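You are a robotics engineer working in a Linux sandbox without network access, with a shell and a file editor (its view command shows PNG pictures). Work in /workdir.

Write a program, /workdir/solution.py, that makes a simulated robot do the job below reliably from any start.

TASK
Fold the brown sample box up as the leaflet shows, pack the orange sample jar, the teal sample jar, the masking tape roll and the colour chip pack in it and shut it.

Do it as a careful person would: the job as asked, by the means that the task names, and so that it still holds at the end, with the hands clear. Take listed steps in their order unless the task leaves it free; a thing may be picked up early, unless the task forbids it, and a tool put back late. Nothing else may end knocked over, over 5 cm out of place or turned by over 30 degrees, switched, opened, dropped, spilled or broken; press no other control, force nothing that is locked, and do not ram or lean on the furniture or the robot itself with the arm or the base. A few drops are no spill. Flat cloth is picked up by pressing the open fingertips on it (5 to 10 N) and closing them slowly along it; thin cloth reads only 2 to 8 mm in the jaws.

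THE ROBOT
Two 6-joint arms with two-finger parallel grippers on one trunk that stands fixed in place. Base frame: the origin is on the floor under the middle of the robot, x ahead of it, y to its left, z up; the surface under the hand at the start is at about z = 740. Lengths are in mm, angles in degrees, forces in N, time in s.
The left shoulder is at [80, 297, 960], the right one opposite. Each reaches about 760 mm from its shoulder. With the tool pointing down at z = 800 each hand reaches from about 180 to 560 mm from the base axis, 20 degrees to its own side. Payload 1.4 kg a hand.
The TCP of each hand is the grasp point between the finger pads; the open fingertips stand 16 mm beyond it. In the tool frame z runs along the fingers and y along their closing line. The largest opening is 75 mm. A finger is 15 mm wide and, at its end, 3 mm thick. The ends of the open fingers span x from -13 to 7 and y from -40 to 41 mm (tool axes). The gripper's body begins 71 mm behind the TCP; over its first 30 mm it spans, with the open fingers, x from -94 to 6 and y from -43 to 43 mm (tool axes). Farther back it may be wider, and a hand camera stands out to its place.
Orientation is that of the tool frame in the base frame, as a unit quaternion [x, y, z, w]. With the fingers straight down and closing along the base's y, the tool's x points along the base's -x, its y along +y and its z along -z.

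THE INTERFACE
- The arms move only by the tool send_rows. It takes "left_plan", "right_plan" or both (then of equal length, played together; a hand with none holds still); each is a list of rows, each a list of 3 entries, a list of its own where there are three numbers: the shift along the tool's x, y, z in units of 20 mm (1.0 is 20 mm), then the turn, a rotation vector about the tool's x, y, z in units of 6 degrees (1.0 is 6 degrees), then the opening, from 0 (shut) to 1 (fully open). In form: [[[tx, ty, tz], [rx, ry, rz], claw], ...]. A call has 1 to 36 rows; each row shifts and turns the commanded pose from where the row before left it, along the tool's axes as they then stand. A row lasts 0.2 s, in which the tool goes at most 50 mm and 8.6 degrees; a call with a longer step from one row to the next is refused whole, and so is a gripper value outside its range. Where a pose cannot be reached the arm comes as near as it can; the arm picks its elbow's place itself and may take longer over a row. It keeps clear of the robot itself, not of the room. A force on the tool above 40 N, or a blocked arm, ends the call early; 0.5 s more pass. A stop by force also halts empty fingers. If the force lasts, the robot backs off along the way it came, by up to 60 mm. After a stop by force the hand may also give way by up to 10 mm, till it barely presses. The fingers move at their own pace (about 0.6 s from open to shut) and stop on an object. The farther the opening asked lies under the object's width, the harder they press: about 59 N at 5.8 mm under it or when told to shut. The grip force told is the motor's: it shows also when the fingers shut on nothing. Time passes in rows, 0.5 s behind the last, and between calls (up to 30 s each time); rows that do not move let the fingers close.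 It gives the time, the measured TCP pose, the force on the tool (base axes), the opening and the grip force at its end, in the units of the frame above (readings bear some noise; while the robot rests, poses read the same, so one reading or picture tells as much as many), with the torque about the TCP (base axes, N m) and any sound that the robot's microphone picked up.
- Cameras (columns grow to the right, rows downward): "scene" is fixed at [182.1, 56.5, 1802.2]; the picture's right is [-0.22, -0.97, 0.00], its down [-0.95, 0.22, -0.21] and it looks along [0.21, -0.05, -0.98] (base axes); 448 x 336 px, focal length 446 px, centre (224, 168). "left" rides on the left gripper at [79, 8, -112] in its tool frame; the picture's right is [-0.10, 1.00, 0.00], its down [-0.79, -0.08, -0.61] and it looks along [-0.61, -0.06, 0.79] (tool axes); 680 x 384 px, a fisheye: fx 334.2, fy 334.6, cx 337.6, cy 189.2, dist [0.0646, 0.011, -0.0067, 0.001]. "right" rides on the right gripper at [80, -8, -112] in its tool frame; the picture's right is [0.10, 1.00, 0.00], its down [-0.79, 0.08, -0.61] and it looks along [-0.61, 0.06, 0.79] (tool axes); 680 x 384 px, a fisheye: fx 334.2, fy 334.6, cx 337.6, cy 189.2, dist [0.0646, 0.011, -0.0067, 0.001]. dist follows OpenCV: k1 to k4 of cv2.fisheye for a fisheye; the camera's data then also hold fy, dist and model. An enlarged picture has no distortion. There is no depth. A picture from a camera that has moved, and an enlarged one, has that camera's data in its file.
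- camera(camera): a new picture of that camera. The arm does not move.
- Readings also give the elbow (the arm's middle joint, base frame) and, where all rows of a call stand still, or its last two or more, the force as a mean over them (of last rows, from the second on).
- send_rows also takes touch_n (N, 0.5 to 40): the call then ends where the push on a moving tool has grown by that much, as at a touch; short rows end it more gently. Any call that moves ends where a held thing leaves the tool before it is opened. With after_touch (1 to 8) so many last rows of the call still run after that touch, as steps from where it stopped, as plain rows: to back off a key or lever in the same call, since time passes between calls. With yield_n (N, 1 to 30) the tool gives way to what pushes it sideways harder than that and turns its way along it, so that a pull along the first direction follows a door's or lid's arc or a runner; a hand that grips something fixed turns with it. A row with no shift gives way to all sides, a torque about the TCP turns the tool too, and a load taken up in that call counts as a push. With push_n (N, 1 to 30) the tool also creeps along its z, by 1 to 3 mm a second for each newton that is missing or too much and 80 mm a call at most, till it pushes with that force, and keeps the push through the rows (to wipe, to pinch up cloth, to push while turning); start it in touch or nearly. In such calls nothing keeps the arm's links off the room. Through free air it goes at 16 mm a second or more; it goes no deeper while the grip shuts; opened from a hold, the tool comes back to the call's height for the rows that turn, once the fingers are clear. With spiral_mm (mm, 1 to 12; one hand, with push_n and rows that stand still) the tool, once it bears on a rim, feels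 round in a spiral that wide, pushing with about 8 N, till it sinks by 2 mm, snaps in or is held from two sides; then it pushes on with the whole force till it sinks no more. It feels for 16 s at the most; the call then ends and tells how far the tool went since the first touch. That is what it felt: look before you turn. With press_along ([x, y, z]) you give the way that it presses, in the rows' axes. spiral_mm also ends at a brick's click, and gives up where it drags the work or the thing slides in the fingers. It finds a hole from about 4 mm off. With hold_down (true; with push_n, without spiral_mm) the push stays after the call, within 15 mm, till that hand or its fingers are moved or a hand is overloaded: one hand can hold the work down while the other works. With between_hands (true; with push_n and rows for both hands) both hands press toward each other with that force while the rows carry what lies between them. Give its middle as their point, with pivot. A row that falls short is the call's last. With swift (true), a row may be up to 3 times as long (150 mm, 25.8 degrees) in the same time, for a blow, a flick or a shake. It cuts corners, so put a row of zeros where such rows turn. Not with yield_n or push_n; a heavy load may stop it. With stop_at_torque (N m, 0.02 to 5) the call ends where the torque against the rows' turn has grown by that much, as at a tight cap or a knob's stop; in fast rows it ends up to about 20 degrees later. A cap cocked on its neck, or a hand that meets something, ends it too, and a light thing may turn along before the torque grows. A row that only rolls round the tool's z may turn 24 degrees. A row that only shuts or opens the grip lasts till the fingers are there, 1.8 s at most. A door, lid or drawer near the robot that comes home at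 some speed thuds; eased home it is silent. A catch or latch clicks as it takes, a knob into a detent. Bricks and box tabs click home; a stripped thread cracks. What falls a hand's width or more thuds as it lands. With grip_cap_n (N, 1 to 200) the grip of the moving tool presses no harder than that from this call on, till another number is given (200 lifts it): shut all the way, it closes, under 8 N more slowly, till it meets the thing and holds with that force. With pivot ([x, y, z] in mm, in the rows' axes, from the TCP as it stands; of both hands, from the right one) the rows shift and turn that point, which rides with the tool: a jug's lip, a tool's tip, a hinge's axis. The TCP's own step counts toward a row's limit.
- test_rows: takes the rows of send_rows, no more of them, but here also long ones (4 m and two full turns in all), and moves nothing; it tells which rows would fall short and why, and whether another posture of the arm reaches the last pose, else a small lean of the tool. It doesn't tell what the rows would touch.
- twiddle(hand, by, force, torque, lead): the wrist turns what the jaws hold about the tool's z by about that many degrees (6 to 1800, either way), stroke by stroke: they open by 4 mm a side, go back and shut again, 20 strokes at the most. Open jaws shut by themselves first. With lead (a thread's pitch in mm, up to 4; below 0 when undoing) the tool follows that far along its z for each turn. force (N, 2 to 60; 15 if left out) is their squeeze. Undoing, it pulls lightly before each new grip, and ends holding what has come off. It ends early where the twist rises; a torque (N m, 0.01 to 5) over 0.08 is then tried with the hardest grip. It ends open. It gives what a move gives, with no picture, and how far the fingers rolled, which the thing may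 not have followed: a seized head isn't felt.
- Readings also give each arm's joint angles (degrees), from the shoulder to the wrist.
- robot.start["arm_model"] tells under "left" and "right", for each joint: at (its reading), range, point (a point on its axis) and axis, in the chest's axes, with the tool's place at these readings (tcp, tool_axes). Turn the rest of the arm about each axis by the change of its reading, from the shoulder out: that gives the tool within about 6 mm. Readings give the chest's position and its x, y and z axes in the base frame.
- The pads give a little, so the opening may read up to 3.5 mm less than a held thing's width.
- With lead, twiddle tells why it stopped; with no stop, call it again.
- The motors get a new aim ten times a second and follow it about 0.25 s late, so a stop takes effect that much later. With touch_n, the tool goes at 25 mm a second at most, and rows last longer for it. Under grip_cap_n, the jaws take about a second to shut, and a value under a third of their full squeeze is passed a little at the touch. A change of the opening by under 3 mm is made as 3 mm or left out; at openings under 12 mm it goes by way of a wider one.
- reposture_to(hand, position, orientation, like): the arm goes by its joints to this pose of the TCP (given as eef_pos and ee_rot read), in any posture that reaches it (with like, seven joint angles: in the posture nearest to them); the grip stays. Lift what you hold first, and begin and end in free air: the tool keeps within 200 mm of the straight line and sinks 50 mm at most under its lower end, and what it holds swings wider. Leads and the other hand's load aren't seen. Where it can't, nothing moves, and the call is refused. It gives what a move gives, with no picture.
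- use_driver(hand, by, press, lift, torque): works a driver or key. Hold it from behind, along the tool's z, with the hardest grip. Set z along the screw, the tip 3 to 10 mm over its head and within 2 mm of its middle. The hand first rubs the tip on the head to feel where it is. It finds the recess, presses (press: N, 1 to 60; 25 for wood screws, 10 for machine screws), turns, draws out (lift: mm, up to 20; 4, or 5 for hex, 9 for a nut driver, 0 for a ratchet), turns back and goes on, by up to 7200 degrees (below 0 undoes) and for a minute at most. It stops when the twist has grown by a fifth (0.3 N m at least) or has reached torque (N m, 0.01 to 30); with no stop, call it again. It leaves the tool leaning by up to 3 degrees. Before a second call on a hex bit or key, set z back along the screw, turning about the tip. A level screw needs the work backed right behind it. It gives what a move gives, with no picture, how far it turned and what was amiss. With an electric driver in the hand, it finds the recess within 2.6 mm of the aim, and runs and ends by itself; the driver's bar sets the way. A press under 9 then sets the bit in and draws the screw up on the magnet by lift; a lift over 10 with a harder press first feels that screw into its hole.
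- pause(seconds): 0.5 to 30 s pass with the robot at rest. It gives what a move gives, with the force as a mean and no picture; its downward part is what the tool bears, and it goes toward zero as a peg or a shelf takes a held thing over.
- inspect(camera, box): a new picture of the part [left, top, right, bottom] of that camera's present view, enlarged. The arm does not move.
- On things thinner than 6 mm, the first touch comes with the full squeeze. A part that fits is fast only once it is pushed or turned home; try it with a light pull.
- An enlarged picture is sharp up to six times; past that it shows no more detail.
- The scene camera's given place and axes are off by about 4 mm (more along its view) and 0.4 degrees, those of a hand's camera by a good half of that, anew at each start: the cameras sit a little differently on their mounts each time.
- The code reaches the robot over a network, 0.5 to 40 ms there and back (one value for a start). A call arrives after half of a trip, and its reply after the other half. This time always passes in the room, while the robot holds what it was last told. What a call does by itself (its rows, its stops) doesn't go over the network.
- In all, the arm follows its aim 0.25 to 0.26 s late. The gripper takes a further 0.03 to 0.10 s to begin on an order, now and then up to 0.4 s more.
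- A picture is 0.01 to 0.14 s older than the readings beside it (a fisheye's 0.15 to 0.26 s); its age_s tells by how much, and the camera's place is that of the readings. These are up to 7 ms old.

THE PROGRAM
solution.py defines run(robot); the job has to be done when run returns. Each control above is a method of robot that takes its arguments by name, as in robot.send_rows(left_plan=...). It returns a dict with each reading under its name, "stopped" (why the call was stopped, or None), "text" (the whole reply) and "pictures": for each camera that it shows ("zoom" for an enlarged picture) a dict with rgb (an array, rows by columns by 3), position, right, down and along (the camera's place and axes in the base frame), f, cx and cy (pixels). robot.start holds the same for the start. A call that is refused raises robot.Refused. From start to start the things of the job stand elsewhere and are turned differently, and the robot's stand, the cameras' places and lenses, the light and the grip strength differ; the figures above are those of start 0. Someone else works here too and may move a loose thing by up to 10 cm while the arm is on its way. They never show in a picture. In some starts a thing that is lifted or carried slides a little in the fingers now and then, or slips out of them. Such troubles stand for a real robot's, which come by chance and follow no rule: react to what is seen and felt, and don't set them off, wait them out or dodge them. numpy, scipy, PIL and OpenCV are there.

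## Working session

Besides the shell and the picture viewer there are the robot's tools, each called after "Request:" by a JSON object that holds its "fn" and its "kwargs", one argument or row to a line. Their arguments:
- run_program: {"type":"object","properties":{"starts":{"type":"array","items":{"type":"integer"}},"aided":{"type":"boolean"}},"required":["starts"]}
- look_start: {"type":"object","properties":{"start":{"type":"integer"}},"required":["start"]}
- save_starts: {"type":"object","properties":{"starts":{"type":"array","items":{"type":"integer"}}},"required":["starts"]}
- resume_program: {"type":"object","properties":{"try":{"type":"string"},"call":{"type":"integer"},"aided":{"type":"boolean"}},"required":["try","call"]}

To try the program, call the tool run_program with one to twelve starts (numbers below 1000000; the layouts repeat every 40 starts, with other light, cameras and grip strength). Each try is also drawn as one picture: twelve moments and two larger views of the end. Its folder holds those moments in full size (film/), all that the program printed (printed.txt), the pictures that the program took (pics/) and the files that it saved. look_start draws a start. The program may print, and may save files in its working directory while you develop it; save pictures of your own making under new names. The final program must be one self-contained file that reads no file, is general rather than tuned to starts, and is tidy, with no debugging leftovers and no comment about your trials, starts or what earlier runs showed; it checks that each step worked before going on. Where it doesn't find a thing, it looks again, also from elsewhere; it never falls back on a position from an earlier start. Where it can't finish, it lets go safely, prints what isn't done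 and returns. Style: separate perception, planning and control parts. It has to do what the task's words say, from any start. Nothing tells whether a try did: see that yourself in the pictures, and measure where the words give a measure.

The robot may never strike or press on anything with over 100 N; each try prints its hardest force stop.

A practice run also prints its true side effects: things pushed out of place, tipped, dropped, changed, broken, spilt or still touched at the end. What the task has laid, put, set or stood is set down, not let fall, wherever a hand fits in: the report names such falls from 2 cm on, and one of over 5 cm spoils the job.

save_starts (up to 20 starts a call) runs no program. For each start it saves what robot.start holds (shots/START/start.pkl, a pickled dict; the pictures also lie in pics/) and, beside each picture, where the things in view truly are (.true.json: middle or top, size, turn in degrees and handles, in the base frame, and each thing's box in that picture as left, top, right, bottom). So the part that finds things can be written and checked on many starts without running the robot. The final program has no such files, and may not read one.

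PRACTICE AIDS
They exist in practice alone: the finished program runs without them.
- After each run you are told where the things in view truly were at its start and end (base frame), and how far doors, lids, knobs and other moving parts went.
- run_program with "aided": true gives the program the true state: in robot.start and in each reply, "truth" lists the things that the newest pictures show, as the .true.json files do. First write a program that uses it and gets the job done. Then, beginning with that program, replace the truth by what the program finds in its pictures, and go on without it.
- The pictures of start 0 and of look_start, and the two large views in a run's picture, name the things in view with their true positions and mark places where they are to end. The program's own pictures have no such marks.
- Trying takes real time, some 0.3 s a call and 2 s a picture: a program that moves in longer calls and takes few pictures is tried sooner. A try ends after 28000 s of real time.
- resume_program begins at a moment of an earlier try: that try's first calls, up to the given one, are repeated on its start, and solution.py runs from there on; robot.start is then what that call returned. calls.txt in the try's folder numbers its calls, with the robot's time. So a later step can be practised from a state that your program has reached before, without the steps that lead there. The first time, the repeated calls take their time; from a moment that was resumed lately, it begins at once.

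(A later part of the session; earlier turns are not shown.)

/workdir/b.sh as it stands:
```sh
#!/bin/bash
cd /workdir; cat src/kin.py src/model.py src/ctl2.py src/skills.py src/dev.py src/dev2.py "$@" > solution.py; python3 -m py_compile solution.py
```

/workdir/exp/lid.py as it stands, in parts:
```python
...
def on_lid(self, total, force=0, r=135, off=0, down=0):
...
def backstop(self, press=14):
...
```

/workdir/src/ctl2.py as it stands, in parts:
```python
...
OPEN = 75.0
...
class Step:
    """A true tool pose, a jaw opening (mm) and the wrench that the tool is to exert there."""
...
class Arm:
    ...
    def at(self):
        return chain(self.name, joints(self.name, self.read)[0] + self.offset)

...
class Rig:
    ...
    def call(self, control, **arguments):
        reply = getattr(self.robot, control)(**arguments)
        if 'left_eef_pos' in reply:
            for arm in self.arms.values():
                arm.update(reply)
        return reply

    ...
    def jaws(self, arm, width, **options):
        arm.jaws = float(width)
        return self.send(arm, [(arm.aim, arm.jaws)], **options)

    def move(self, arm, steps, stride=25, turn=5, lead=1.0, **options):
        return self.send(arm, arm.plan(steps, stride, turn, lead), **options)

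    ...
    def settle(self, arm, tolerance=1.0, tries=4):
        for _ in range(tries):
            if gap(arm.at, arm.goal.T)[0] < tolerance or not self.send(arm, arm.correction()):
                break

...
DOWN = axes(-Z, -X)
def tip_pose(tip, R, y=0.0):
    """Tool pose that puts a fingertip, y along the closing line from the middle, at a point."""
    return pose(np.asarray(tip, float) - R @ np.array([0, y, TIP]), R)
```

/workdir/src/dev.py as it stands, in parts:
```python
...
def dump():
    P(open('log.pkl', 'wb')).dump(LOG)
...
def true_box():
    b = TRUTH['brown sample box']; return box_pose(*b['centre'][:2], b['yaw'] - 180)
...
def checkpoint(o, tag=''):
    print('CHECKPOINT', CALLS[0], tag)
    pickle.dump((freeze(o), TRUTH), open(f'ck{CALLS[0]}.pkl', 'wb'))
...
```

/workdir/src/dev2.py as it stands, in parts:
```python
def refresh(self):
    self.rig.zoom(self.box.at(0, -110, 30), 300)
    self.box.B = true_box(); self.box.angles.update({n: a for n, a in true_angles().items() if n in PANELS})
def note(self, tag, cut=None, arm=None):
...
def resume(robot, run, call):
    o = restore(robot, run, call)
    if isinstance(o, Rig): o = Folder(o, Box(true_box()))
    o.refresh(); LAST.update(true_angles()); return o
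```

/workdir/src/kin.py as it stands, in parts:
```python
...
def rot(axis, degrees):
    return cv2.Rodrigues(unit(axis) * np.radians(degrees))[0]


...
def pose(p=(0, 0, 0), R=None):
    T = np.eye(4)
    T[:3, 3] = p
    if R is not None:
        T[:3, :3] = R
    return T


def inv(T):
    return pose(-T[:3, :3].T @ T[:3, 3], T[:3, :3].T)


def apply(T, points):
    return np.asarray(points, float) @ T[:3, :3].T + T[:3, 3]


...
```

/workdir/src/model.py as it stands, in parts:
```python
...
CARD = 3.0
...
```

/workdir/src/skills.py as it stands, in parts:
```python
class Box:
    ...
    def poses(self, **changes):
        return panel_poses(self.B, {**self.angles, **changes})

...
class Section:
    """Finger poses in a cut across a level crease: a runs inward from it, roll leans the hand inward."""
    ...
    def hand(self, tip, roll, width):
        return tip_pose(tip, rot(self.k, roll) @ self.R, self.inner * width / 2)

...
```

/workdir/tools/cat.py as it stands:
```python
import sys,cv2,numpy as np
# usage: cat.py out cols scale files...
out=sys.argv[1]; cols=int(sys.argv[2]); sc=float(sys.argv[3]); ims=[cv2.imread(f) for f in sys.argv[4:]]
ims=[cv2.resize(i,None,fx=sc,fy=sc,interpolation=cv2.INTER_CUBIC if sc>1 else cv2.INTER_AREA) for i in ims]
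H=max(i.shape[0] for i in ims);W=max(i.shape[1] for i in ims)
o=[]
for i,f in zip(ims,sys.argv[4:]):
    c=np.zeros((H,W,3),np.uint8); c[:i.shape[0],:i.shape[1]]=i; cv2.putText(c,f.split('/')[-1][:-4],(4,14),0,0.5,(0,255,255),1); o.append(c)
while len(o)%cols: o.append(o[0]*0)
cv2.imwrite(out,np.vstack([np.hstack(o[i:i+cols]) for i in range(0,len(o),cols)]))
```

Request:
{"fn": "resume_program", "kwargs": {
  "try": "048_start17",
  "call": 540,
  "aided": true
}}

```text
start 17: the program ran to its end; ended at 1195 s after 206 calls; force stops 0; side effects: none; picture: runs/054_start17/film.png
truly, at the start (base frame, mm): brown sample box middle [404.0, -114.0, 741.0], turned -171.0 degrees; orange sample jar middle [305.0, 228.0, 759.0], turned -87.0 degrees; brown sample box inside top [404.0, -115.0, 743.0], turned -171.0 degrees; teal sample jar middle [309.0, 152.0, 759.0], turned -87.0 degrees; masking tape roll middle [395.0, 231.0, 753.0], turned -177.0 degrees; colour chip pack middle [399.0, 155.0, 753.0], turned -87.0 degrees; brown sample box right front ear middle [270.0, -21.0, 741.0], turned to -0.0 degrees (shut 90.0, open 0.0); picking tray middle [355.0, 193.0, 747.0], turned -87.0 degrees; brown sample box right side middle [287.0, -132.0, 741.0], turned to -0.0 degrees (shut 90.0, open 0.0); brown sample box front wall middle [386.0, -2.0, 741.0], turned to -0.0 degrees (shut 90.0, open 0.0); brown sample box wall top middle [382.0, 28.0, 741.0], turned to 0.0 degrees (shut 90.0, open 0.0); brown sample box inner wall middle [377.0, 57.0, 741.0], turned to 0.0 degrees (shut 90.0, open 0.0); folded teal t-shirt middle [364.0, 478.0, 792.0], turned -90.0 degrees; brown sample box right back ear middle [305.0, -243.0, 741.0],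 turned to 0.0 degrees (shut 90.0, open 0.0); folded teal t-shirt middle [377.0, 477.0, 771.0], turned -89.0 degrees; folded teal t-shirt middle [368.0, 480.0, 750.0], turned -91.0 degrees
truly, at the end (base frame, mm): brown sample box middle [373.0, -172.0, 741.0], turned 167.0 degrees; orange sample jar middle [305.0, 228.0, 759.0], turned -87.0 degrees; brown sample box inside top [372.0, -173.0, 743.0], turned 167.0 degrees; teal sample jar middle [309.0, 152.0, 759.0], turned -87.0 degrees; masking tape roll middle [395.0, 231.0, 753.0], turned -177.0 degrees; colour chip pack middle [399.0, 155.0, 753.0], turned -87.0 degrees; brown sample box front wall middle [392.0, -87.0, 768.0], turned to 89.5 degrees (shut 90.0, open 0.0); brown sample box inner wall middle [391.0, -94.0, 770.0], turned to 98.8 degrees (shut 90.0, open 0.0); brown sample box wall top middle [391.0, -90.0, 795.0], turned to 80.3 degrees (shut 90.0, open 0.0); brown sample box left front ear middle [452.0, -104.0, 768.0], turned to 89.6 degrees (shut 90.0, open 0.0); brown sample box lid flap middle [307.0, -460.0, 835.0], turned to 55.7 degrees (shut 90.0, open 0.0); brown sample box lid middle [325.0, -379.0, 787.0], turned to -2.9 degrees (shut 90.0, open 0.0); brown sample box right lid wing middle [242.0, -357.0, 808.0], turned to 92.7 degrees (shut 90.0, open 0.0); brown sample box left lid wing middle [411.0, -396.0, 808.0], turned to 88.2 degrees (shut 90.0, open 0.0); brown sample box right side middle [283.0, -151.0, 768.0], turned to 89.6 degrees (shut 90.0, open 0.0); brown sample box left side middle [462.0, -192.0, 768.0], turned to 89.8 degrees (shut 90.0, open 0.0)
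truly, parts that move: brown sample box right front ear turns from 90 (shut) to 0 (open) degrees: -0 at the start, -0 to 89.6 on the way, 89.6 at the end; brown sample box right side turns from 90 (shut) to 0 (open) degrees: -0 at the start, -0 to 89.7 on the way, 89.6 at the end; brown sample box front wall turns from 90 (shut) to 0 (open) degrees: -0 at the start, -0 to 90 on the way, 89.5 at the end; brown sample box wall top turns from 90 (shut) to 0 (open) degrees: 0 at the start, 0 to 80.8 on the way, 80.3 at the end; brown sample box inner wall turns from 90 (shut) to 0 (open) degrees: 0 at the start, 0 to 99.7 on the way, 98.8 at the end; brown sample box right back ear turns from 90 (shut) to 0 (open) degrees: 0 at the start, 0 to 87.4 on the way, 87.4 at the end; brown sample box back wall turns from 90 (shut) to 0 (open) degrees: -0 at the start, -0.1 to 21.6 on the way, 21.6 at the end; brown sample box left back ear turns from 90 (shut) to 0 (open) degrees: 86.3 at the start, 85.6 to 87.1 on the way, 87.1 at the end
21.9} [385.0, -175.0, 741.0] -11.0  
   !! 613 right hand out of reach, approached as far as the arm can: row 2 (row 2: the arm would meet the robot's body; short by 5.0 mm and 1.0 degrees)
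   !! 614 right hand out of reach, approached as far as the arm can: row 1 (row 1: the arm would meet the robot's body; short by 3.0 mm and 1.0 degrees)
620 over a -1.1 z 16.6 roll 50.7 w 2.3 g 57 F [-4.  0.  4.] {'near wing': 140.1} [365.0, -175.0, 742.0] -12.0  
624 free a 14.6 z 71.4 roll -9.4 w 44.8 g 0 F [ 1.  2. -2.] {'near wing': 83.3} [362.0, -175.0, 742.0] -11.0  
   !! 635 right hand out of reach, approached as far as the arm can: row 4 (row 4: the arm would meet the robot's body; short by 12.0 mm and 2.0 degrees)
   !! 636 right hand out of reach, approached as far as the arm can: row 1 (row 1: the arm would meet the robot's body; short by 3.0 mm and 2.0 degrees)
638 over a 54.5 z -3.4 roll 32.3 w 38.0 g 0 F [ 3. -3. 32.] {'near wing': 136.5} [363.0, -175.0, 742.0] -10.0  
640 over 27 37 a 55.6 z -2.7 roll 27.1 w 33.4 g 0 F [ 3. -4. 31.] {'near wing': 146.8} [363.0, -175.0, 742.0] -10.0  
642 over 23 33 a 55.3 z -2.7 roll 23.7 w 29.6 g 0 F [ 3. -3. 31.] {'near wing': 155.0} [363.0, -175.0, 742.0] -10.0  
   !! 644 stopped in row 11 (right hand): the arm was blocked (hand on something outside); the commanded pose is now the measured one
645 free a 55.3 z 0.4 roll 17.2 w 74.9 g 0 F [-2.  0.  5.] {'near wing': 92.8} [363.0, -175.0, 742.0] -10.0  
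CHECKPOINT 646 
665 free a 5.6 z 43.7 roll 0.7 w 74.9 g 0 F [-2.  3. -0.] {'flap': 20.2} [363.0, -169.0, 742.0] -11.0  
CHECKPOINT 666 
686 over a -4.6 z 25.3 roll 13.0 w 2.3 g 58 F [ 3. -3.  4.] {'flap': 102.1} [366.0, -179.0, 742.0] -12.0  
690 free a -23.6 z 61.0 roll -32.7 w 44.8 g 0 F [ 1. -1. -2.] {'flap': 56.2} [372.0, -173.0, 742.0] -12.0  
CHECKPOINT 691 
[50, 53, 49, 47, 47, 41, 32, 20, 5, -12] [ 0.4  0.4 -0.8]
720 up off [ 4.5 -3.5 -3.7] rot [-0.8  1.1  0.1] w 2.3 g 57 F [-4. -4. -0.] {'inner': 99.7, 'lid': 12.5, 'flap': 54.3} [374.0, -172.0, 742.0] -12.0  
725 free off [ 5.2 -2.5 -3. ] rot [ 0.2  0.3 -0.4] w 36.1 g 0 F [-1. -0. -2.] {'near back ear': 87.4, 'lid': -0.5, 'flap': 55.7} [373.0, -171.0, 741.0] -13.0  
CHECKPOINT 726 
730 held off [-2.2  3.3 -7.6] rot [1.6 2.6 0. ] w 0.0 g 43 F [-4. -0. -1.] {'back': 21.6, 'lid': -2.9, 'far back ear': 87.1} [373.0, -171.0, 741.0] -13.0  
732 rest off [-0.3  0.2 -8.5] rot [ 1.   2.5 -0.6] w 0.0 g 43 F [-2.  4.  0.] {} [373.0, -171.0, 741.0] -13.0  
CHECKPOINT 746
```

```bash
cd /workdir && cat >> exp/lid.py <<'E'

def corner(self, opening, push=1.0, r=62, back=0, hook=0):
    """Open jaws astride the lid's crease: upper tip on the lid, lower tip behind the back wall."""
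    box = self.box
    P = box.poses(back=90, lid=90 - opening)['lid']
    upper = apply(P, [0, -139.3 - r, -CARD / 2])
    lower = box.at(0, -88.5, 40)
    d = inv(box.B)[:3, :3] @ (upper - lower)
    tilt = min(np.degrees(np.arctan2(d[2], d[1])), 58)
    R = box.B[:3, :3] @ rot(X, tilt) @ rot(Y, -np.interp(opening, (20, 70), (10, 20))) @ DOWN
    v = box.B[:3, 1]
    T = tip_pose(upper - back * v, R, np.sign(R[:, 1] @ v) * (OPEN / 2 + 1))
    return Step(T, OPEN, push * 380 / r * P[:3, 2] + hook * v, upper)
E
cat > exp/e42.py <<'E'
def run(robot):
    f = resume(robot,'054',726); box=f.box; rig=f.rig; arm=f.arm; left=rig.arms['left']
    try:
        H=left.goal.T; rest=42
        rig.move(arm,[Step(pose(box.B[:3,:3]@[0,-70,10])@arm.goal.T,0)])
        rig.move(arm,[on_lid(f,rest-8,r=215,off=15),on_lid(f,rest-10,r=180),on_lid(f,rest-10)],stride=15); f.note('under')
        rig.move(arm,[on_lid(f,a,2) for a in (45,60,75,90,100,110,120)],stride=15)
        rig.call('pause',seconds=10); f.note('held')
        rig.move(arm,[on_lid(f,a) for a in (110,90,70,55)],stride=15); f.note('rest')
        rig.move(left, [Step(H)], lead=0); rig.jaws(left, 36); rig.move(left,[H@pose([0,0,-55])]); f.refresh()
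        S=backstop(f); f.refresh(); checkpoint(f)
        rig.move(arm,[corner(f,90,0,back=85)],stride=15); f.note('low')
        for g in ((90,),(75,60),(45,),(30,),(20,)):
            rig.move(arm,[corner(f,a) for a in g],stride=10); f.note('push %d'%g[-1])
        checkpoint(f)
    except Failure as e: print(e)
    finally: dump()
E
./b.sh exp/over.py exp/lid.py exp/e42.py
```

```text
(no output)
```

Request:
{"fn": "resume_program", "kwargs": {
  "try": "054_start17",
  "call": 726,
  "aided": true
}}

```text
start 17: the program ran to its end; ended at 1207 s after 39 calls; force stops 0; side effects: sample box front is still touched; sample box lid is still touched; sample box flap is still touched; picture: runs/055_start17/film.png
truly, at the start (base frame, mm): brown sample box middle [404.0, -114.0, 741.0], turned -171.0 degrees; orange sample jar middle [305.0, 228.0, 759.0], turned -87.0 degrees; brown sample box inside top [404.0, -115.0, 743.0], turned -171.0 degrees; teal sample jar middle [309.0, 152.0, 759.0], turned -87.0 degrees; masking tape roll middle [395.0, 231.0, 753.0], turned -177.0 degrees; colour chip pack middle [399.0, 155.0, 753.0], turned -87.0 degrees; brown sample box right front ear middle [270.0, -21.0, 741.0], turned to -0.0 degrees (shut 90.0, open 0.0); picking tray middle [355.0, 193.0, 747.0], turned -87.0 degrees; brown sample box right side middle [287.0, -132.0, 741.0], turned to -0.0 degrees (shut 90.0, open 0.0); brown sample box front wall middle [386.0, -2.0, 741.0], turned to -0.0 degrees (shut 90.0, open 0.0); brown sample box wall top middle [382.0, 28.0, 741.0], turned to 0.0 degrees (shut 90.0, open 0.0); brown sample box inner wall middle [377.0, 57.0, 741.0], turned to 0.0 degrees (shut 90.0, open 0.0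); folded teal t-shirt middle [364.0, 478.0, 792.0], turned -90.0 degrees; brown sample box right back ear middle [305.0, -243.0, 741.0], turned to 0.0 degrees (shut 90.0, open 0.0); folded teal t-shirt middle [377.0, 477.0, 771.0], turned -89.0 degrees; folded teal t-shirt middle [368.0, 480.0, 750.0], turned -91.0 degrees
truly, at the end (base frame, mm): brown sample box middle [377.0, -158.0, 741.0], turned 167.0 degrees; orange sample jar middle [305.0, 228.0, 759.0], turned -87.0 degrees; teal sample jar middle [309.0, 152.0, 759.0], turned -87.0 degrees; masking tape roll middle [395.0, 231.0, 753.0], turned -177.0 degrees; colour chip pack middle [399.0, 155.0, 753.0], turned -87.0 degrees; brown sample box front wall middle [398.0, -73.0, 768.0], turned to 89.6 degrees (shut 90.0, open 0.0); brown sample box back wall middle [358.0, -242.0, 768.0], turned to 90.5 degrees (shut 90.0, open 0.0); brown sample box inner wall middle [396.0, -80.0, 769.0], turned to 98.5 degrees (shut 90.0, open 0.0); brown sample box wall top middle [397.0, -76.0, 795.0], turned to 80.6 degrees (shut 90.0, open 0.0); brown sample box right back ear middle [298.0, -224.0, 768.0], turned to 90.0 degrees (shut 90.0, open 0.0); brown sample box right front ear middle [336.0, -62.0, 768.0], turned to 89.6 degrees (shut 90.0, open 0.0); brown sample box lid flap middle [398.0, -73.0, 829.0], turned to 53.5 degrees (shut 90.0, open 0.0); brown sample box lid middle [376.0, -166.0, 819.0], turned to 72.4 degrees (shut 90.0, open 0.0); brown sample box left back ear middle [419.0, -253.0, 768.0], turned to 90.0 degrees (shut 90.0, open 0.0); brown sample box right lid wing middle [294.0, -137.0, 800.0], turned to 92.7 degrees (shut 90.0, open 0.0); brown sample box right side middle [288.0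, -137.0, 768.0], turned to 89.6 degrees (shut 90.0, open 0.0)
truly, parts that move: brown sample box right front ear turns from 90 (shut) to 0 (open) degrees: -0 at the start, -0 to 90 on the way, 89.6 at the end; brown sample box right side turns from 90 (shut) to 0 (open) degrees: -0 at the start, -0 to 89.7 on the way, 89.6 at the end; brown sample box front wall turns from 90 (shut) to 0 (open) degrees: -0 at the start, -0 to 90.5 on the way, 89.6 at the end; brown sample box wall top turns from 90 (shut) to 0 (open) degrees: 0 at the start, 0 to 81.7 on the way, 80.6 at the end; brown sample box inner wall turns from 90 (shut) to 0 (open) degrees: 0 at the start, 0 to 99.7 on the way, 98.5 at the end; brown sample box right back ear turns from 90 (shut) to 0 (open) degrees: 0 at the start, 0 to 90.1 on the way, 90 at the end; brown sample box back wall turns from 90 (shut) to 0 (open) degrees: -0 at the start, -0.1 to 90.5 on the way, 90.5 at the end; brown sample box left back ear turns from 90 (shut) to 0 (open) degrees: 86.3 at the start, 85.6 to 90.1 on the way, 90 at the end
730 under off [ -3.5 -21.8  -5.9] rot [-4.4 -0.5 -1.3] w 0.0 g 43 F [ -3. -10.   3.] {'top': 81.7, 'inner': 98.7, 'lid': -3.4} [383.0, -157.0, 742.0] -12.0  
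   !! 731 the left forearm leant on something, up to 8 N
733 held off [ -0.1 -14.   -7.1] rot [-2.   1.9 -2. ] w 0.0 g 43 F [-6. -8.  5.] {'lid': 16.0, 'flap': 53.3} [388.0, -155.0, 741.0] -11.0  
   !! 734 the left forearm leant on something, up to 7 N
735 rest off [-1.2  0.8 -6.1] rot [ 0.6  2.6 -0.7] w 0.0 g 43 F [-0.  4. -1.] {'lid': 4.8} [387.0, -155.0, 741.0] -11.0  
752 stop off [-1.2  4.2 -6.4] rot [1.2 0.6 0.6] w 58.9 g 0 F [-1.  0. 13.] {'back': 49.5, 'front': 89.5, 'top': 80.6} [377.0, -164.0, 741.0] -12.0  
CHECKPOINT 753 
755 low off [-8.4  3.  -6.2] rot [ 0.5  2.6 -0. ] w 74.9 g 0 F [-0. -0.  1.] {} [378.0, -159.0, 741.0] -13.0  
757 push 90 off [-10.5  10.9  -2.6] rot [3.  2.8 1.2] w 74.9 g 0 F [ 1. -3. -4.] {'near back ear': 89.5, 'back': 87.9, 'lid': 7.8, 'far back ear': 89.5} [378.0, -158.0, 742.0] -13.0  
759 push 60 off [-11.3   7.5  -7.2] rot [1.6 3.  0.6] w 74.9 g 0 F [-4. -2.  4.] {'back': 90.5, 'lid': 31.8} [377.0, -158.0, 741.0] -13.0  
761 push 45 off [-10.6   7.4  -8. ] rot [1.6 3.5 0.3] w 74.9 g 0 F [-2. -1. -0.] {'lid': 48.5} [377.0, -158.0, 741.0] -13.0  
763 push 30 off [-9.6  5.5 -8.3] rot [1.  2.5 0.3] w 74.9 g 0 F [-0.  0.  0.] {'lid': 64.8} [377.0, -158.0, 741.0] -13.0  
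765 push 20 off [-9.3  3.6 -6.7] rot [1.7 2.6 0.1] w 74.9 g 0 F [ 0. -2.  3.] {'lid': 72.4} [377.0, -158.0, 741.0] -13.0  
CHECKPOINT 765
```

```bash
cd /workdir; python3 tools/cat.py tmp/a.png 4 0.7 runs/055*/film/0[0-7]* runs/055*/film/1*
```

```text
(no output)
```

View /workdir/tmp/a.png

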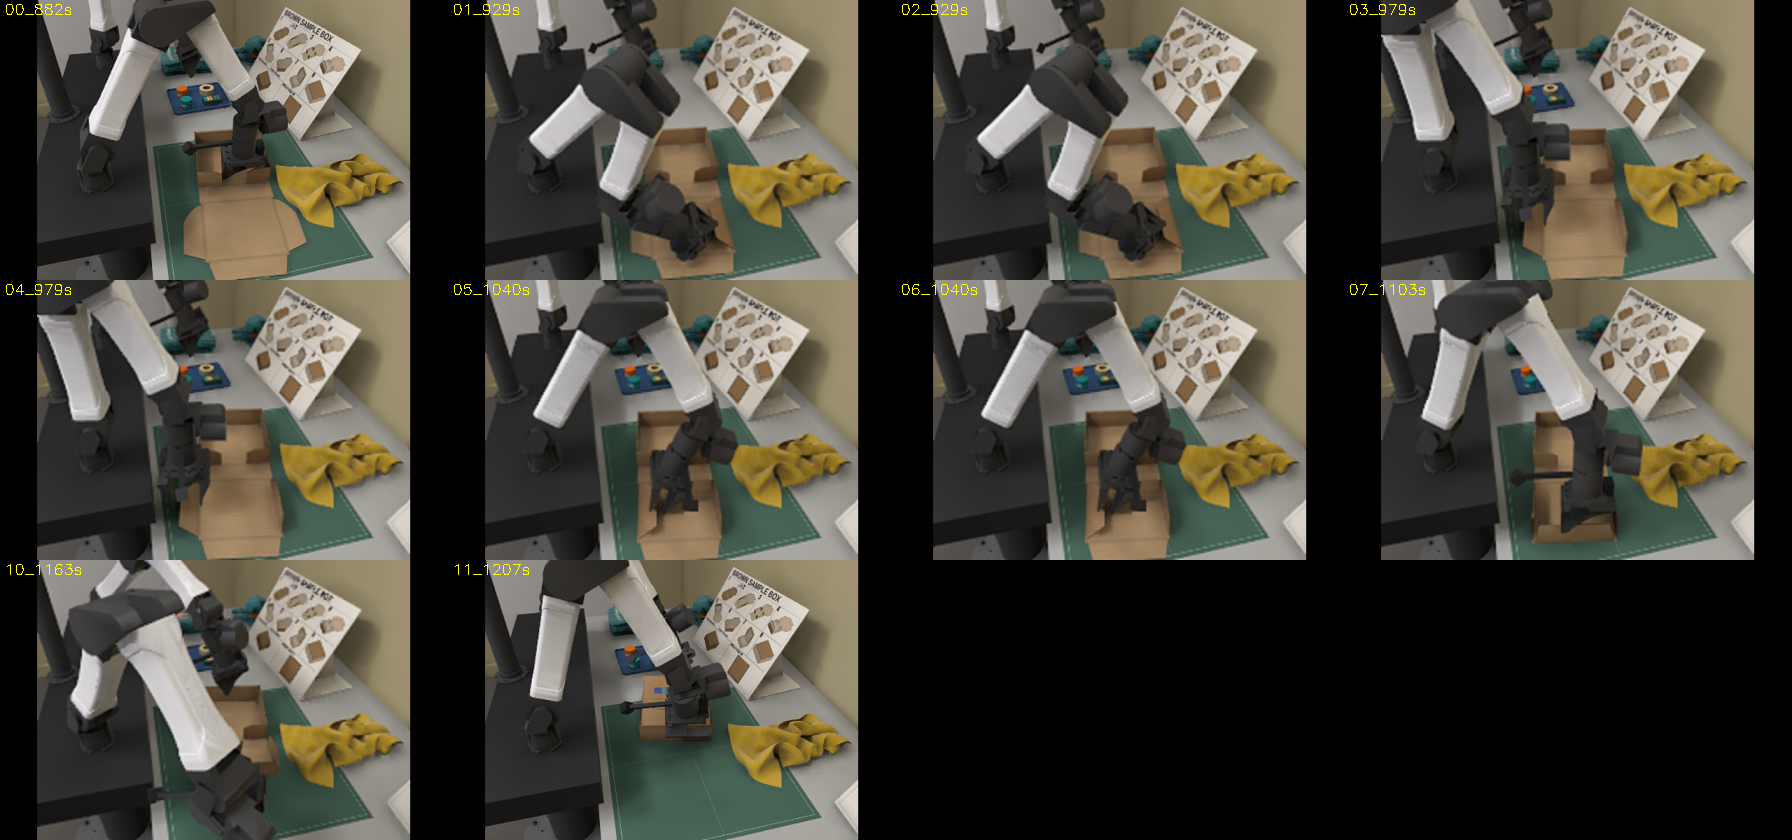

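```bash
cd /workdir && cat > exp/e43.py <<'E'
def run(robot):
    f = resume(robot,'055',765); box=f.box; rig=f.rig; arm=f.arm; left=rig.arms['left']
    try:
        cut = Section(box, 'front', 53, 0, -1, 20); v=box.B[:3,1]
        def face(vv,z,F=0,down=0):
            tip=box.at(0,vv+3,z)
            return Step(cut.hand(tip,-17,0),0,-F*v-down*Z,tip)
        def where(tag):
            t=apply(inv(box.B)@left.at,[0,0,16]); r=apply(inv(box.B)@arm.at,[0,37.5,16]), apply(inv(box.B)@arm.at,[0,-37.5,16])
            f.note('%s L %s R %s %s'%(tag,t[1:],r[0][1:],r[1][1:]),arm=left)
        S=left.goal.T
        rig.move(left,[Step(S)],lead=0); rig.move(left,[pose(35*v+10*Z)@S,face(140,63)]); rig.move(left,[face(120,63)],stride=8); rig.settle(left); where('ready')
        checkpoint(f)
        for vv,F,a in ((105,0,20),(97,4,22),(88,8,23),(81,10,23),(75,10,23)):
            rig.move(arm,[corner(f,a,1,hook=F)],stride=10)
            rig.move(left,[face(vv,63,F)],stride=5); where('push %d'%vv)
        checkpoint(f)
        for a,p in ((18,1.5),(13,2),(8,2.5)):
            rig.move(arm,[corner(f,a,p,hook=10)],stride=10); where('down %d'%a)
        checkpoint(f)
    except Failure as e: print(e)
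    finally: dump()
E
./b.sh exp/over.py exp/lid.py exp/e43.py
```

```text
(no output)
```

Request:
{"fn": "resume_program", "kwargs": {
  "try": "055_start17",
  "call": 765,
  "aided": true
}}

```text
start 17: the program ran to its end; ended at 1223 s after 27 calls; force stops 0; side effects: sample box lid is still touched; sample box flap is still touched; picture: runs/056_start17/film.png
truly, at the start (base frame, mm): brown sample box middle [404.0, -114.0, 741.0], turned -171.0 degrees; orange sample jar middle [305.0, 228.0, 759.0], turned -87.0 degrees; brown sample box inside top [404.0, -115.0, 743.0], turned -171.0 degrees; teal sample jar middle [309.0, 152.0, 759.0], turned -87.0 degrees; masking tape roll middle [395.0, 231.0, 753.0], turned -177.0 degrees; colour chip pack middle [399.0, 155.0, 753.0], turned -87.0 degrees; brown sample box right front ear middle [270.0, -21.0, 741.0], turned to -0.0 degrees (shut 90.0, open 0.0); picking tray middle [355.0, 193.0, 747.0], turned -87.0 degrees; brown sample box right side middle [287.0, -132.0, 741.0], turned to -0.0 degrees (shut 90.0, open 0.0); brown sample box front wall middle [386.0, -2.0, 741.0], turned to -0.0 degrees (shut 90.0, open 0.0); brown sample box wall top middle [382.0, 28.0, 741.0], turned to 0.0 degrees (shut 90.0, open 0.0); brown sample box inner wall middle [377.0, 57.0, 741.0], turned to 0.0 degrees (shut 90.0, open 0.0); folded teal t-shirt middle [364.0, 478.0, 792.0], turned -90.0 degrees; brown sample box right back ear middle [305.0, -243.0, 741.0], turned to 0.0 degrees (shut 90.0, open 0.0); folded teal t-shirt middle [377.0, 477.0, 771.0], turned -89.0 degrees; folded teal t-shirt middle [368.0, 480.0, 750.0], turned -91.0 degrees
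truly, at the end (base frame, mm): brown sample box middle [374.0, -155.0, 741.0], turned 164.0 degrees; orange sample jar middle [305.0, 228.0, 759.0], turned -87.0 degrees; brown sample box inside top [373.0, -157.0, 743.0], turned 164.0 degrees; teal sample jar middle [309.0, 152.0, 759.0], turned -87.0 degrees; masking tape roll middle [395.0, 231.0, 753.0], turned -177.0 degrees; colour chip pack middle [399.0, 155.0, 753.0], turned -87.0 degrees; brown sample box lid flap middle [396.0, -79.0, 816.0], turned to 82.6 degrees (shut 90.0, open 0.0); brown sample box wall top middle [397.0, -75.0, 795.0], turned to 80.6 degrees (shut 90.0, open 0.0); brown sample box back wall middle [350.0, -238.0, 768.0], turned to 90.5 degrees (shut 90.0, open 0.0); brown sample box lid middle [372.0, -162.0, 815.0], turned to 74.6 degrees (shut 90.0, open 0.0); brown sample box inner wall middle [396.0, -79.0, 769.0], turned to 98.5 degrees (shut 90.0, open 0.0); brown sample box front wall middle [397.0, -72.0, 768.0], turned to 89.8 degrees (shut 90.0, open 0.0); brown sample box right back ear middle [291.0, -218.0, 768.0], turned to 90.1 degrees (shut 90.0, open 0.0); brown sample box right front ear middle [337.0, -58.0, 768.0], turned to 89.6 degrees (shut 90.0, open 0.0); brown sample box left back ear middle [411.0, -252.0, 768.0], turned to 90.1 degrees (shut 90.0, open 0.0); brown sample box right lid wing middle [291.0, -130.0, 796.0], turned to 92.6 degrees (shut 90.0, open 0.0)
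truly, parts that move: brown sample box right front ear turns from 90 (shut) to 0 (open) degrees: -0 at the start, -0 to 90 on the way, 89.6 at the end; brown sample box right side turns from 90 (shut) to 0 (open) degrees: -0 at the start, -0 to 89.6 on the way, 89.6 at the end; brown sample box front wall turns from 90 (shut) to 0 (open) degrees: -0 at the start, -0 to 90.5 on the way, 89.8 at the end; brown sample box wall top turns from 90 (shut) to 0 (open) degrees: 0 at the start, 0 to 81.7 on the way, 80.6 at the end; brown sample box inner wall turns from 90 (shut) to 0 (open) degrees: 0 at the start, 0 to 99.7 on the way, 98.5 at the end; brown sample box right back ear turns from 90 (shut) to 0 (open) degrees: 0 at the start, 0 to 90.1 on the way, 90.1 at the end; brown sample box lid flap turns from 90 (shut) to 0 (open) degrees: 55.7 at the start, 53.1 to 83.3 on the way, 82.6 at the end; brown sample box left side turns from 90 (shut) to 0 (open) degrees: 89.8 at the start, 89.8 to 89.8 on the way, 89.8 at the end
771 ready L [123.2  63.6] R [-35.7  66.2] [-100.6   28.7] off [0.1 0.2 0.6] rot [-0.   0.2 -0. ] w 0.0 g 44 F [-3.  4.  1.] {'lid': 75.6} [378.0, -158.0, 741.0] -13.0  
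CHECKPOINT 771 
774 push 105 L [109.5  63.5] R [-33.3  60.4] [-98.8  23.9] off [1.3 1.3 0.5] rot [-0.1  0.  -0.1] w 0.0 g 44 F [-4.  4. -0.] {'lid': 82.2} [377.0, -158.0, 741.0] -13.0  
777 push 97 L [91.6 67.7] R [-25.9  67.3] [-89.   26.7] off [-4.5 -7.3  4.6] rot [-1.   0.1 -0.6] w 0.0 g 44 F [-4.  6.  1.] {'back': 89.5, 'lid': 77.1, 'flap': 73.0} [376.0, -151.0, 741.0] -14.0  
780 push 88 L [78.4 74.5] R [-23.9  70.3] [-85.8  27.9] off [ -4.7 -11.1  11.3] rot [-2.3  0.3 -1. ] w 0.0 g 44 F [-2. 11.  2.] {'back': 86.3, 'lid': 79.2, 'flap': 77.0} [375.0, -154.0, 742.0] -16.0  
783 push 81 L [76.4 74.6] R [-23.6  70.4] [-85.5  28. ] off [-3.8 -6.3 11.4] rot [-2.3  0.4 -0.9] w 0.0 g 44 F [-1. 14.  2.] {'front': 90.5, 'flap': 78.1} [374.0, -155.0, 741.0] -16.0  
786 push 75 L [75.7 74.6] R [-23.9  70.4] [-85.8  28. ] off [-2.8 -1.2 11.5] rot [-1.6  0.6 -0.8] w 0.0 g 44 F [-2. 14.  3.] {} [374.0, -155.0, 741.0] -16.0  
CHECKPOINT 786 
788 down 18 L [76.1 74.9] R [-21.5  70.1] [-85.4  30.9] off [-2.7 -0.9 11.8] rot [-1.1  0.5 -0.6] w 0.0 g 44 F [-1. 15.  4.] {'back': 88.4, 'lid': 76.9, 'flap': 80.6} [374.0, -155.0, 741.0] -16.0  
790 down 13 L [77.  75.2] R [-19.5  70.1] [-85.8  35.1] off [-2.3 -0.3 12.2] rot [-0.8  0.5 -0.5] w 0.0 g 44 F [-1. 14.  4.] {'back': 90.5, 'lid': 74.6, 'flap': 83.3} [374.0, -155.0, 741.0] -16.0  
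792 down 8 L [77.2 75.1] R [-19.6  68.8] [-88.1  38.2] off [-2.2 -0.1 12.1] rot [-0.8  0.4 -0.4] w 0.0 g 44 F [ 1. 14.  4.] {'front': 89.8, 'flap': 82.6} [374.0, -155.0, 741.0] -16.0  
CHECKPOINT 792
```

```bash
cd /workdir && cat > exp/e43.py <<'E'
def run(robot):
    f = resume(robot,'055',765); box=f.box; rig=f.rig; arm=f.arm; left=rig.arms['left']
    try:
        cut = Section(box, 'front', 53, 0, -1, 20); v=box.B[:3,1].copy(); B=box.B.copy()
        def face(vv,z,F=0,down=0):
            tip=box.at(0,vv+3,z)
            return Step(cut.hand(tip,-17,0),0,-F*v-down*Z,tip)
        def where(tag):
            t=apply(inv(B)@left.at,[0,0,16]); r=apply(inv(B)@arm.at,[0,37.5,16]), apply(inv(B)@arm.at,[0,-37.5,16])
            f.note('%s L %s R %s %s'%(tag,t[1:],r[0][1:],r[1][1:]),cut,arm=left); print('     box v',apply(inv(B),true_box()[:3,3])[1].round(1))
        S=left.goal.T
        rig.move(arm,[corner(f,30,0.3)],stride=10); rig.settle(arm,2); where('raised')
        rig.move(left,[Step(S)],lead=0); rig.move(left,[pose(35*v+10*Z)@S,face(140,66)]); rig.move(left,[face(110,66)],stride=8); rig.settle(left); where('ready')
        checkpoint(f)
        for vv,F in ((97,2),(88,5),(80,8),(74,9)):
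            rig.move(arm,[corner(f,30,0.3,hook=0.6*F)],stride=10)
            rig.move(left,[face(vv,62,F)],stride=5); where('push %d'%vv)
        checkpoint(f)
        for a,p in ((22,1),(16,1.7),(10,2.5)):
            rig.move(arm,[corner(f,a,p,hook=5)],stride=10); where('down %d'%a)
        checkpoint(f)
    except Failure as e: print(e)
    finally: dump()
E
./b.sh exp/over.py exp/lid.py exp/e43.py
```

```text
(no output)
```

Request:
{"fn": "resume_program", "kwargs": {
  "try": "055_start17",
  "call": 765,
  "aided": true
}}

```text
start 17: the program ran to its end; ended at 1228 s after 31 calls; force stops 0; side effects: sample box lid is still touched; sample box flap is still touched; picture: runs/057_start17/film.png
truly, at the start (base frame, mm): brown sample box middle [404.0, -114.0, 741.0], turned -171.0 degrees; orange sample jar middle [305.0, 228.0, 759.0], turned -87.0 degrees; brown sample box inside top [404.0, -115.0, 743.0], turned -171.0 degrees; teal sample jar middle [309.0, 152.0, 759.0], turned -87.0 degrees; masking tape roll middle [395.0, 231.0, 753.0], turned -177.0 degrees; colour chip pack middle [399.0, 155.0, 753.0], turned -87.0 degrees; brown sample box right front ear middle [270.0, -21.0, 741.0], turned to -0.0 degrees (shut 90.0, open 0.0); picking tray middle [355.0, 193.0, 747.0], turned -87.0 degrees; brown sample box right side middle [287.0, -132.0, 741.0], turned to -0.0 degrees (shut 90.0, open 0.0); brown sample box front wall middle [386.0, -2.0, 741.0], turned to -0.0 degrees (shut 90.0, open 0.0); brown sample box wall top middle [382.0, 28.0, 741.0], turned to 0.0 degrees (shut 90.0, open 0.0); brown sample box inner wall middle [377.0, 57.0, 741.0], turned to 0.0 degrees (shut 90.0, open 0.0); folded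 teal t-shirt middle [364.0, 478.0, 792.0], turned -90.0 degrees; brown sample box right back ear middle [305.0, -243.0, 741.0], turned to 0.0 degrees (shut 90.0, open 0.0); folded teal t-shirt middle [377.0, 477.0, 771.0], turned -89.0 degrees; folded teal t-shirt middle [368.0, 480.0, 750.0], turned -91.0 degrees
truly, at the end (base frame, mm): brown sample box middle [382.0, -136.0, 741.0], turned 174.0 degrees; orange sample jar middle [305.0, 228.0, 759.0], turned -87.0 degrees; teal sample jar middle [309.0, 152.0, 759.0], turned -87.0 degrees; masking tape roll middle [395.0, 231.0, 753.0], turned -177.0 degrees; colour chip pack middle [399.0, 155.0, 753.0], turned -87.0 degrees; brown sample box wall top middle [392.0, -53.0, 795.0], turned to 80.6 degrees (shut 90.0, open 0.0); brown sample box lid flap middle [389.0, -78.0, 846.0], turned to 112.6 degrees (shut 90.0, open 0.0); brown sample box inner wall middle [391.0, -57.0, 769.0], turned to 98.5 degrees (shut 90.0, open 0.0); brown sample box front wall middle [392.0, -50.0, 768.0], turned to 89.5 degrees (shut 90.0, open 0.0); brown sample box back wall middle [372.0, -223.0, 768.0], turned to 87.9 degrees (shut 90.0, open 0.0); brown sample box lid middle [381.0, -152.0, 831.0], turned to 65.4 degrees (shut 90.0, open 0.0); brown sample box right front ear middle [330.0, -46.0, 768.0], turned to 89.6 degrees (shut 90.0, open 0.0); brown sample box right back ear middle [311.0, -212.0, 768.0], turned to 89.5 degrees (shut 90.0, open 0.0); brown sample box left back ear middle [435.0, -226.0, 768.0], turned to 89.5 degrees (shut 90.0, open 0.0); brown sample box right lid wing middle [296.0, -130.0, 814.0], turned to 92.7 degrees (shut 90.0, open 0.0); brown sample box right side middle [291.0, -126.0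, 768.0], turned to 89.6 degrees (shut 90.0, open 0.0)
truly, parts that move: brown sample box right front ear turns from 90 (shut) to 0 (open) degrees: -0 at the start, -0 to 89.6 on the way, 89.6 at the end; brown sample box right side turns from 90 (shut) to 0 (open) degrees: -0 at the start, -0 to 89.6 on the way, 89.6 at the end; brown sample box front wall turns from 90 (shut) to 0 (open) degrees: -0 at the start, -0 to 89.6 on the way, 89.5 at the end; brown sample box wall top turns from 90 (shut) to 0 (open) degrees: 0 at the start, 0 to 80.6 on the way, 80.6 at the end; brown sample box inner wall turns from 90 (shut) to 0 (open) degrees: 0 at the start, 0 to 98.5 on the way, 98.5 at the end; brown sample box right back ear turns from 90 (shut) to 0 (open) degrees: 0 at the start, 0 to 90 on the way, 89.5 at the end; brown sample box back wall turns from 90 (shut) to 0 (open) degrees: 90.5 at the start, 87.7 to 90.5 on the way, 87.9 at the end; brown sample box lid flap turns from 90 (shut) to 0 (open) degrees: 53.5 at the start, 53.5 to 119.9 on the way, 112.6 at the end
771 raised L [113.4  13. ] R [-33.9  83.4] [-91.9  35.9] a -5.7 z 32.0 roll -43.5 w 58.9 g 0 F [-0.  1. 13.] {'lid': 60.9} [382.0, -158.0, 742.0] -12.0  
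     box v 1.1
778 ready L [112.4  66.5] R [-33.4  84.6] [-91.3  37. ] a -25.8 z 65.0 roll -17.0 w 0.0 g 44 F [2. 0. 1.] {'lid': 60.1} [383.0, -157.0, 741.0] -12.0  
     box v 2.3
CHECKPOINT 778 
781 push 97 L [95.8 64.4] R [-32.9  84.8] [-90.7  37.1] a -9.2 z 62.9 roll -17.8 w 0.0 g 44 F [-5.  5.  0.] {'flap': 54.9} [383.0, -156.0, 741.0] -12.0  
     box v 3.3
784 push 88 L [83.6 63.5] R [-29.1  89.7] [-85.4  40.1] a 3.0 z 62.0 roll -18.3 w 0.0 g 44 F [-4.  8. -0.] {'lid': 53.7, 'flap': 79.5} [383.0, -150.0, 741.0] -11.0  
     box v 9.1
787 push 80 L [61.5 68.8] R [-25.3  95.5] [-79.8  44. ] a 25.1 z 67.3 roll -20.8 w 0.0 g 44 F [-3.  8.  0.] {'back': 89.5, 'lid': 48.0, 'flap': 109.0} [382.0, -141.0, 742.0] -8.0  
     box v 17.7
790 push 74 L [52.3 70. ] R [-24.3  97. ] [-78.4  45. ] a 34.3 z 68.5 roll -21.5 w 0.0 g 44 F [-3.  9. -1.] {'lid': 46.0, 'flap': 119.7} [382.0, -139.0, 741.0] -8.0  
     box v 19.6
CHECKPOINT 790 
792 down 22 L [57.5 67.6] R [-20.4  94.4] [-78.8  47.3] a 29.1 z 66.1 roll -20.6 w 0.0 g 44 F [-3. 11. -1.] {'lid': 46.7} [382.0, -136.0, 741.0] -7.0  
     box v 22.6
794 down 16 L [66.5 59.5] R [-16.9  90.4] [-79.3  48.8] a 20.1 z 58.0 roll -18.6 w 0.0 g 44 F [-0. 11. -1.] {'lid': 51.0} [382.0, -136.0, 741.0] -7.0  
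     box v 22.6
796 down 10 L [75.6 53.9] R [-14.5  81. ] [-81.3  46.8] a 11.0 z 52.4 roll -16.8 w 0.0 g 44 F [ 2.  5. -1.] {'back': 87.9, 'lid': 65.4, 'flap': 112.6} [382.0, -136.0, 741.0] -6.0  
     box v 22.6
CHECKPOINT 796
```

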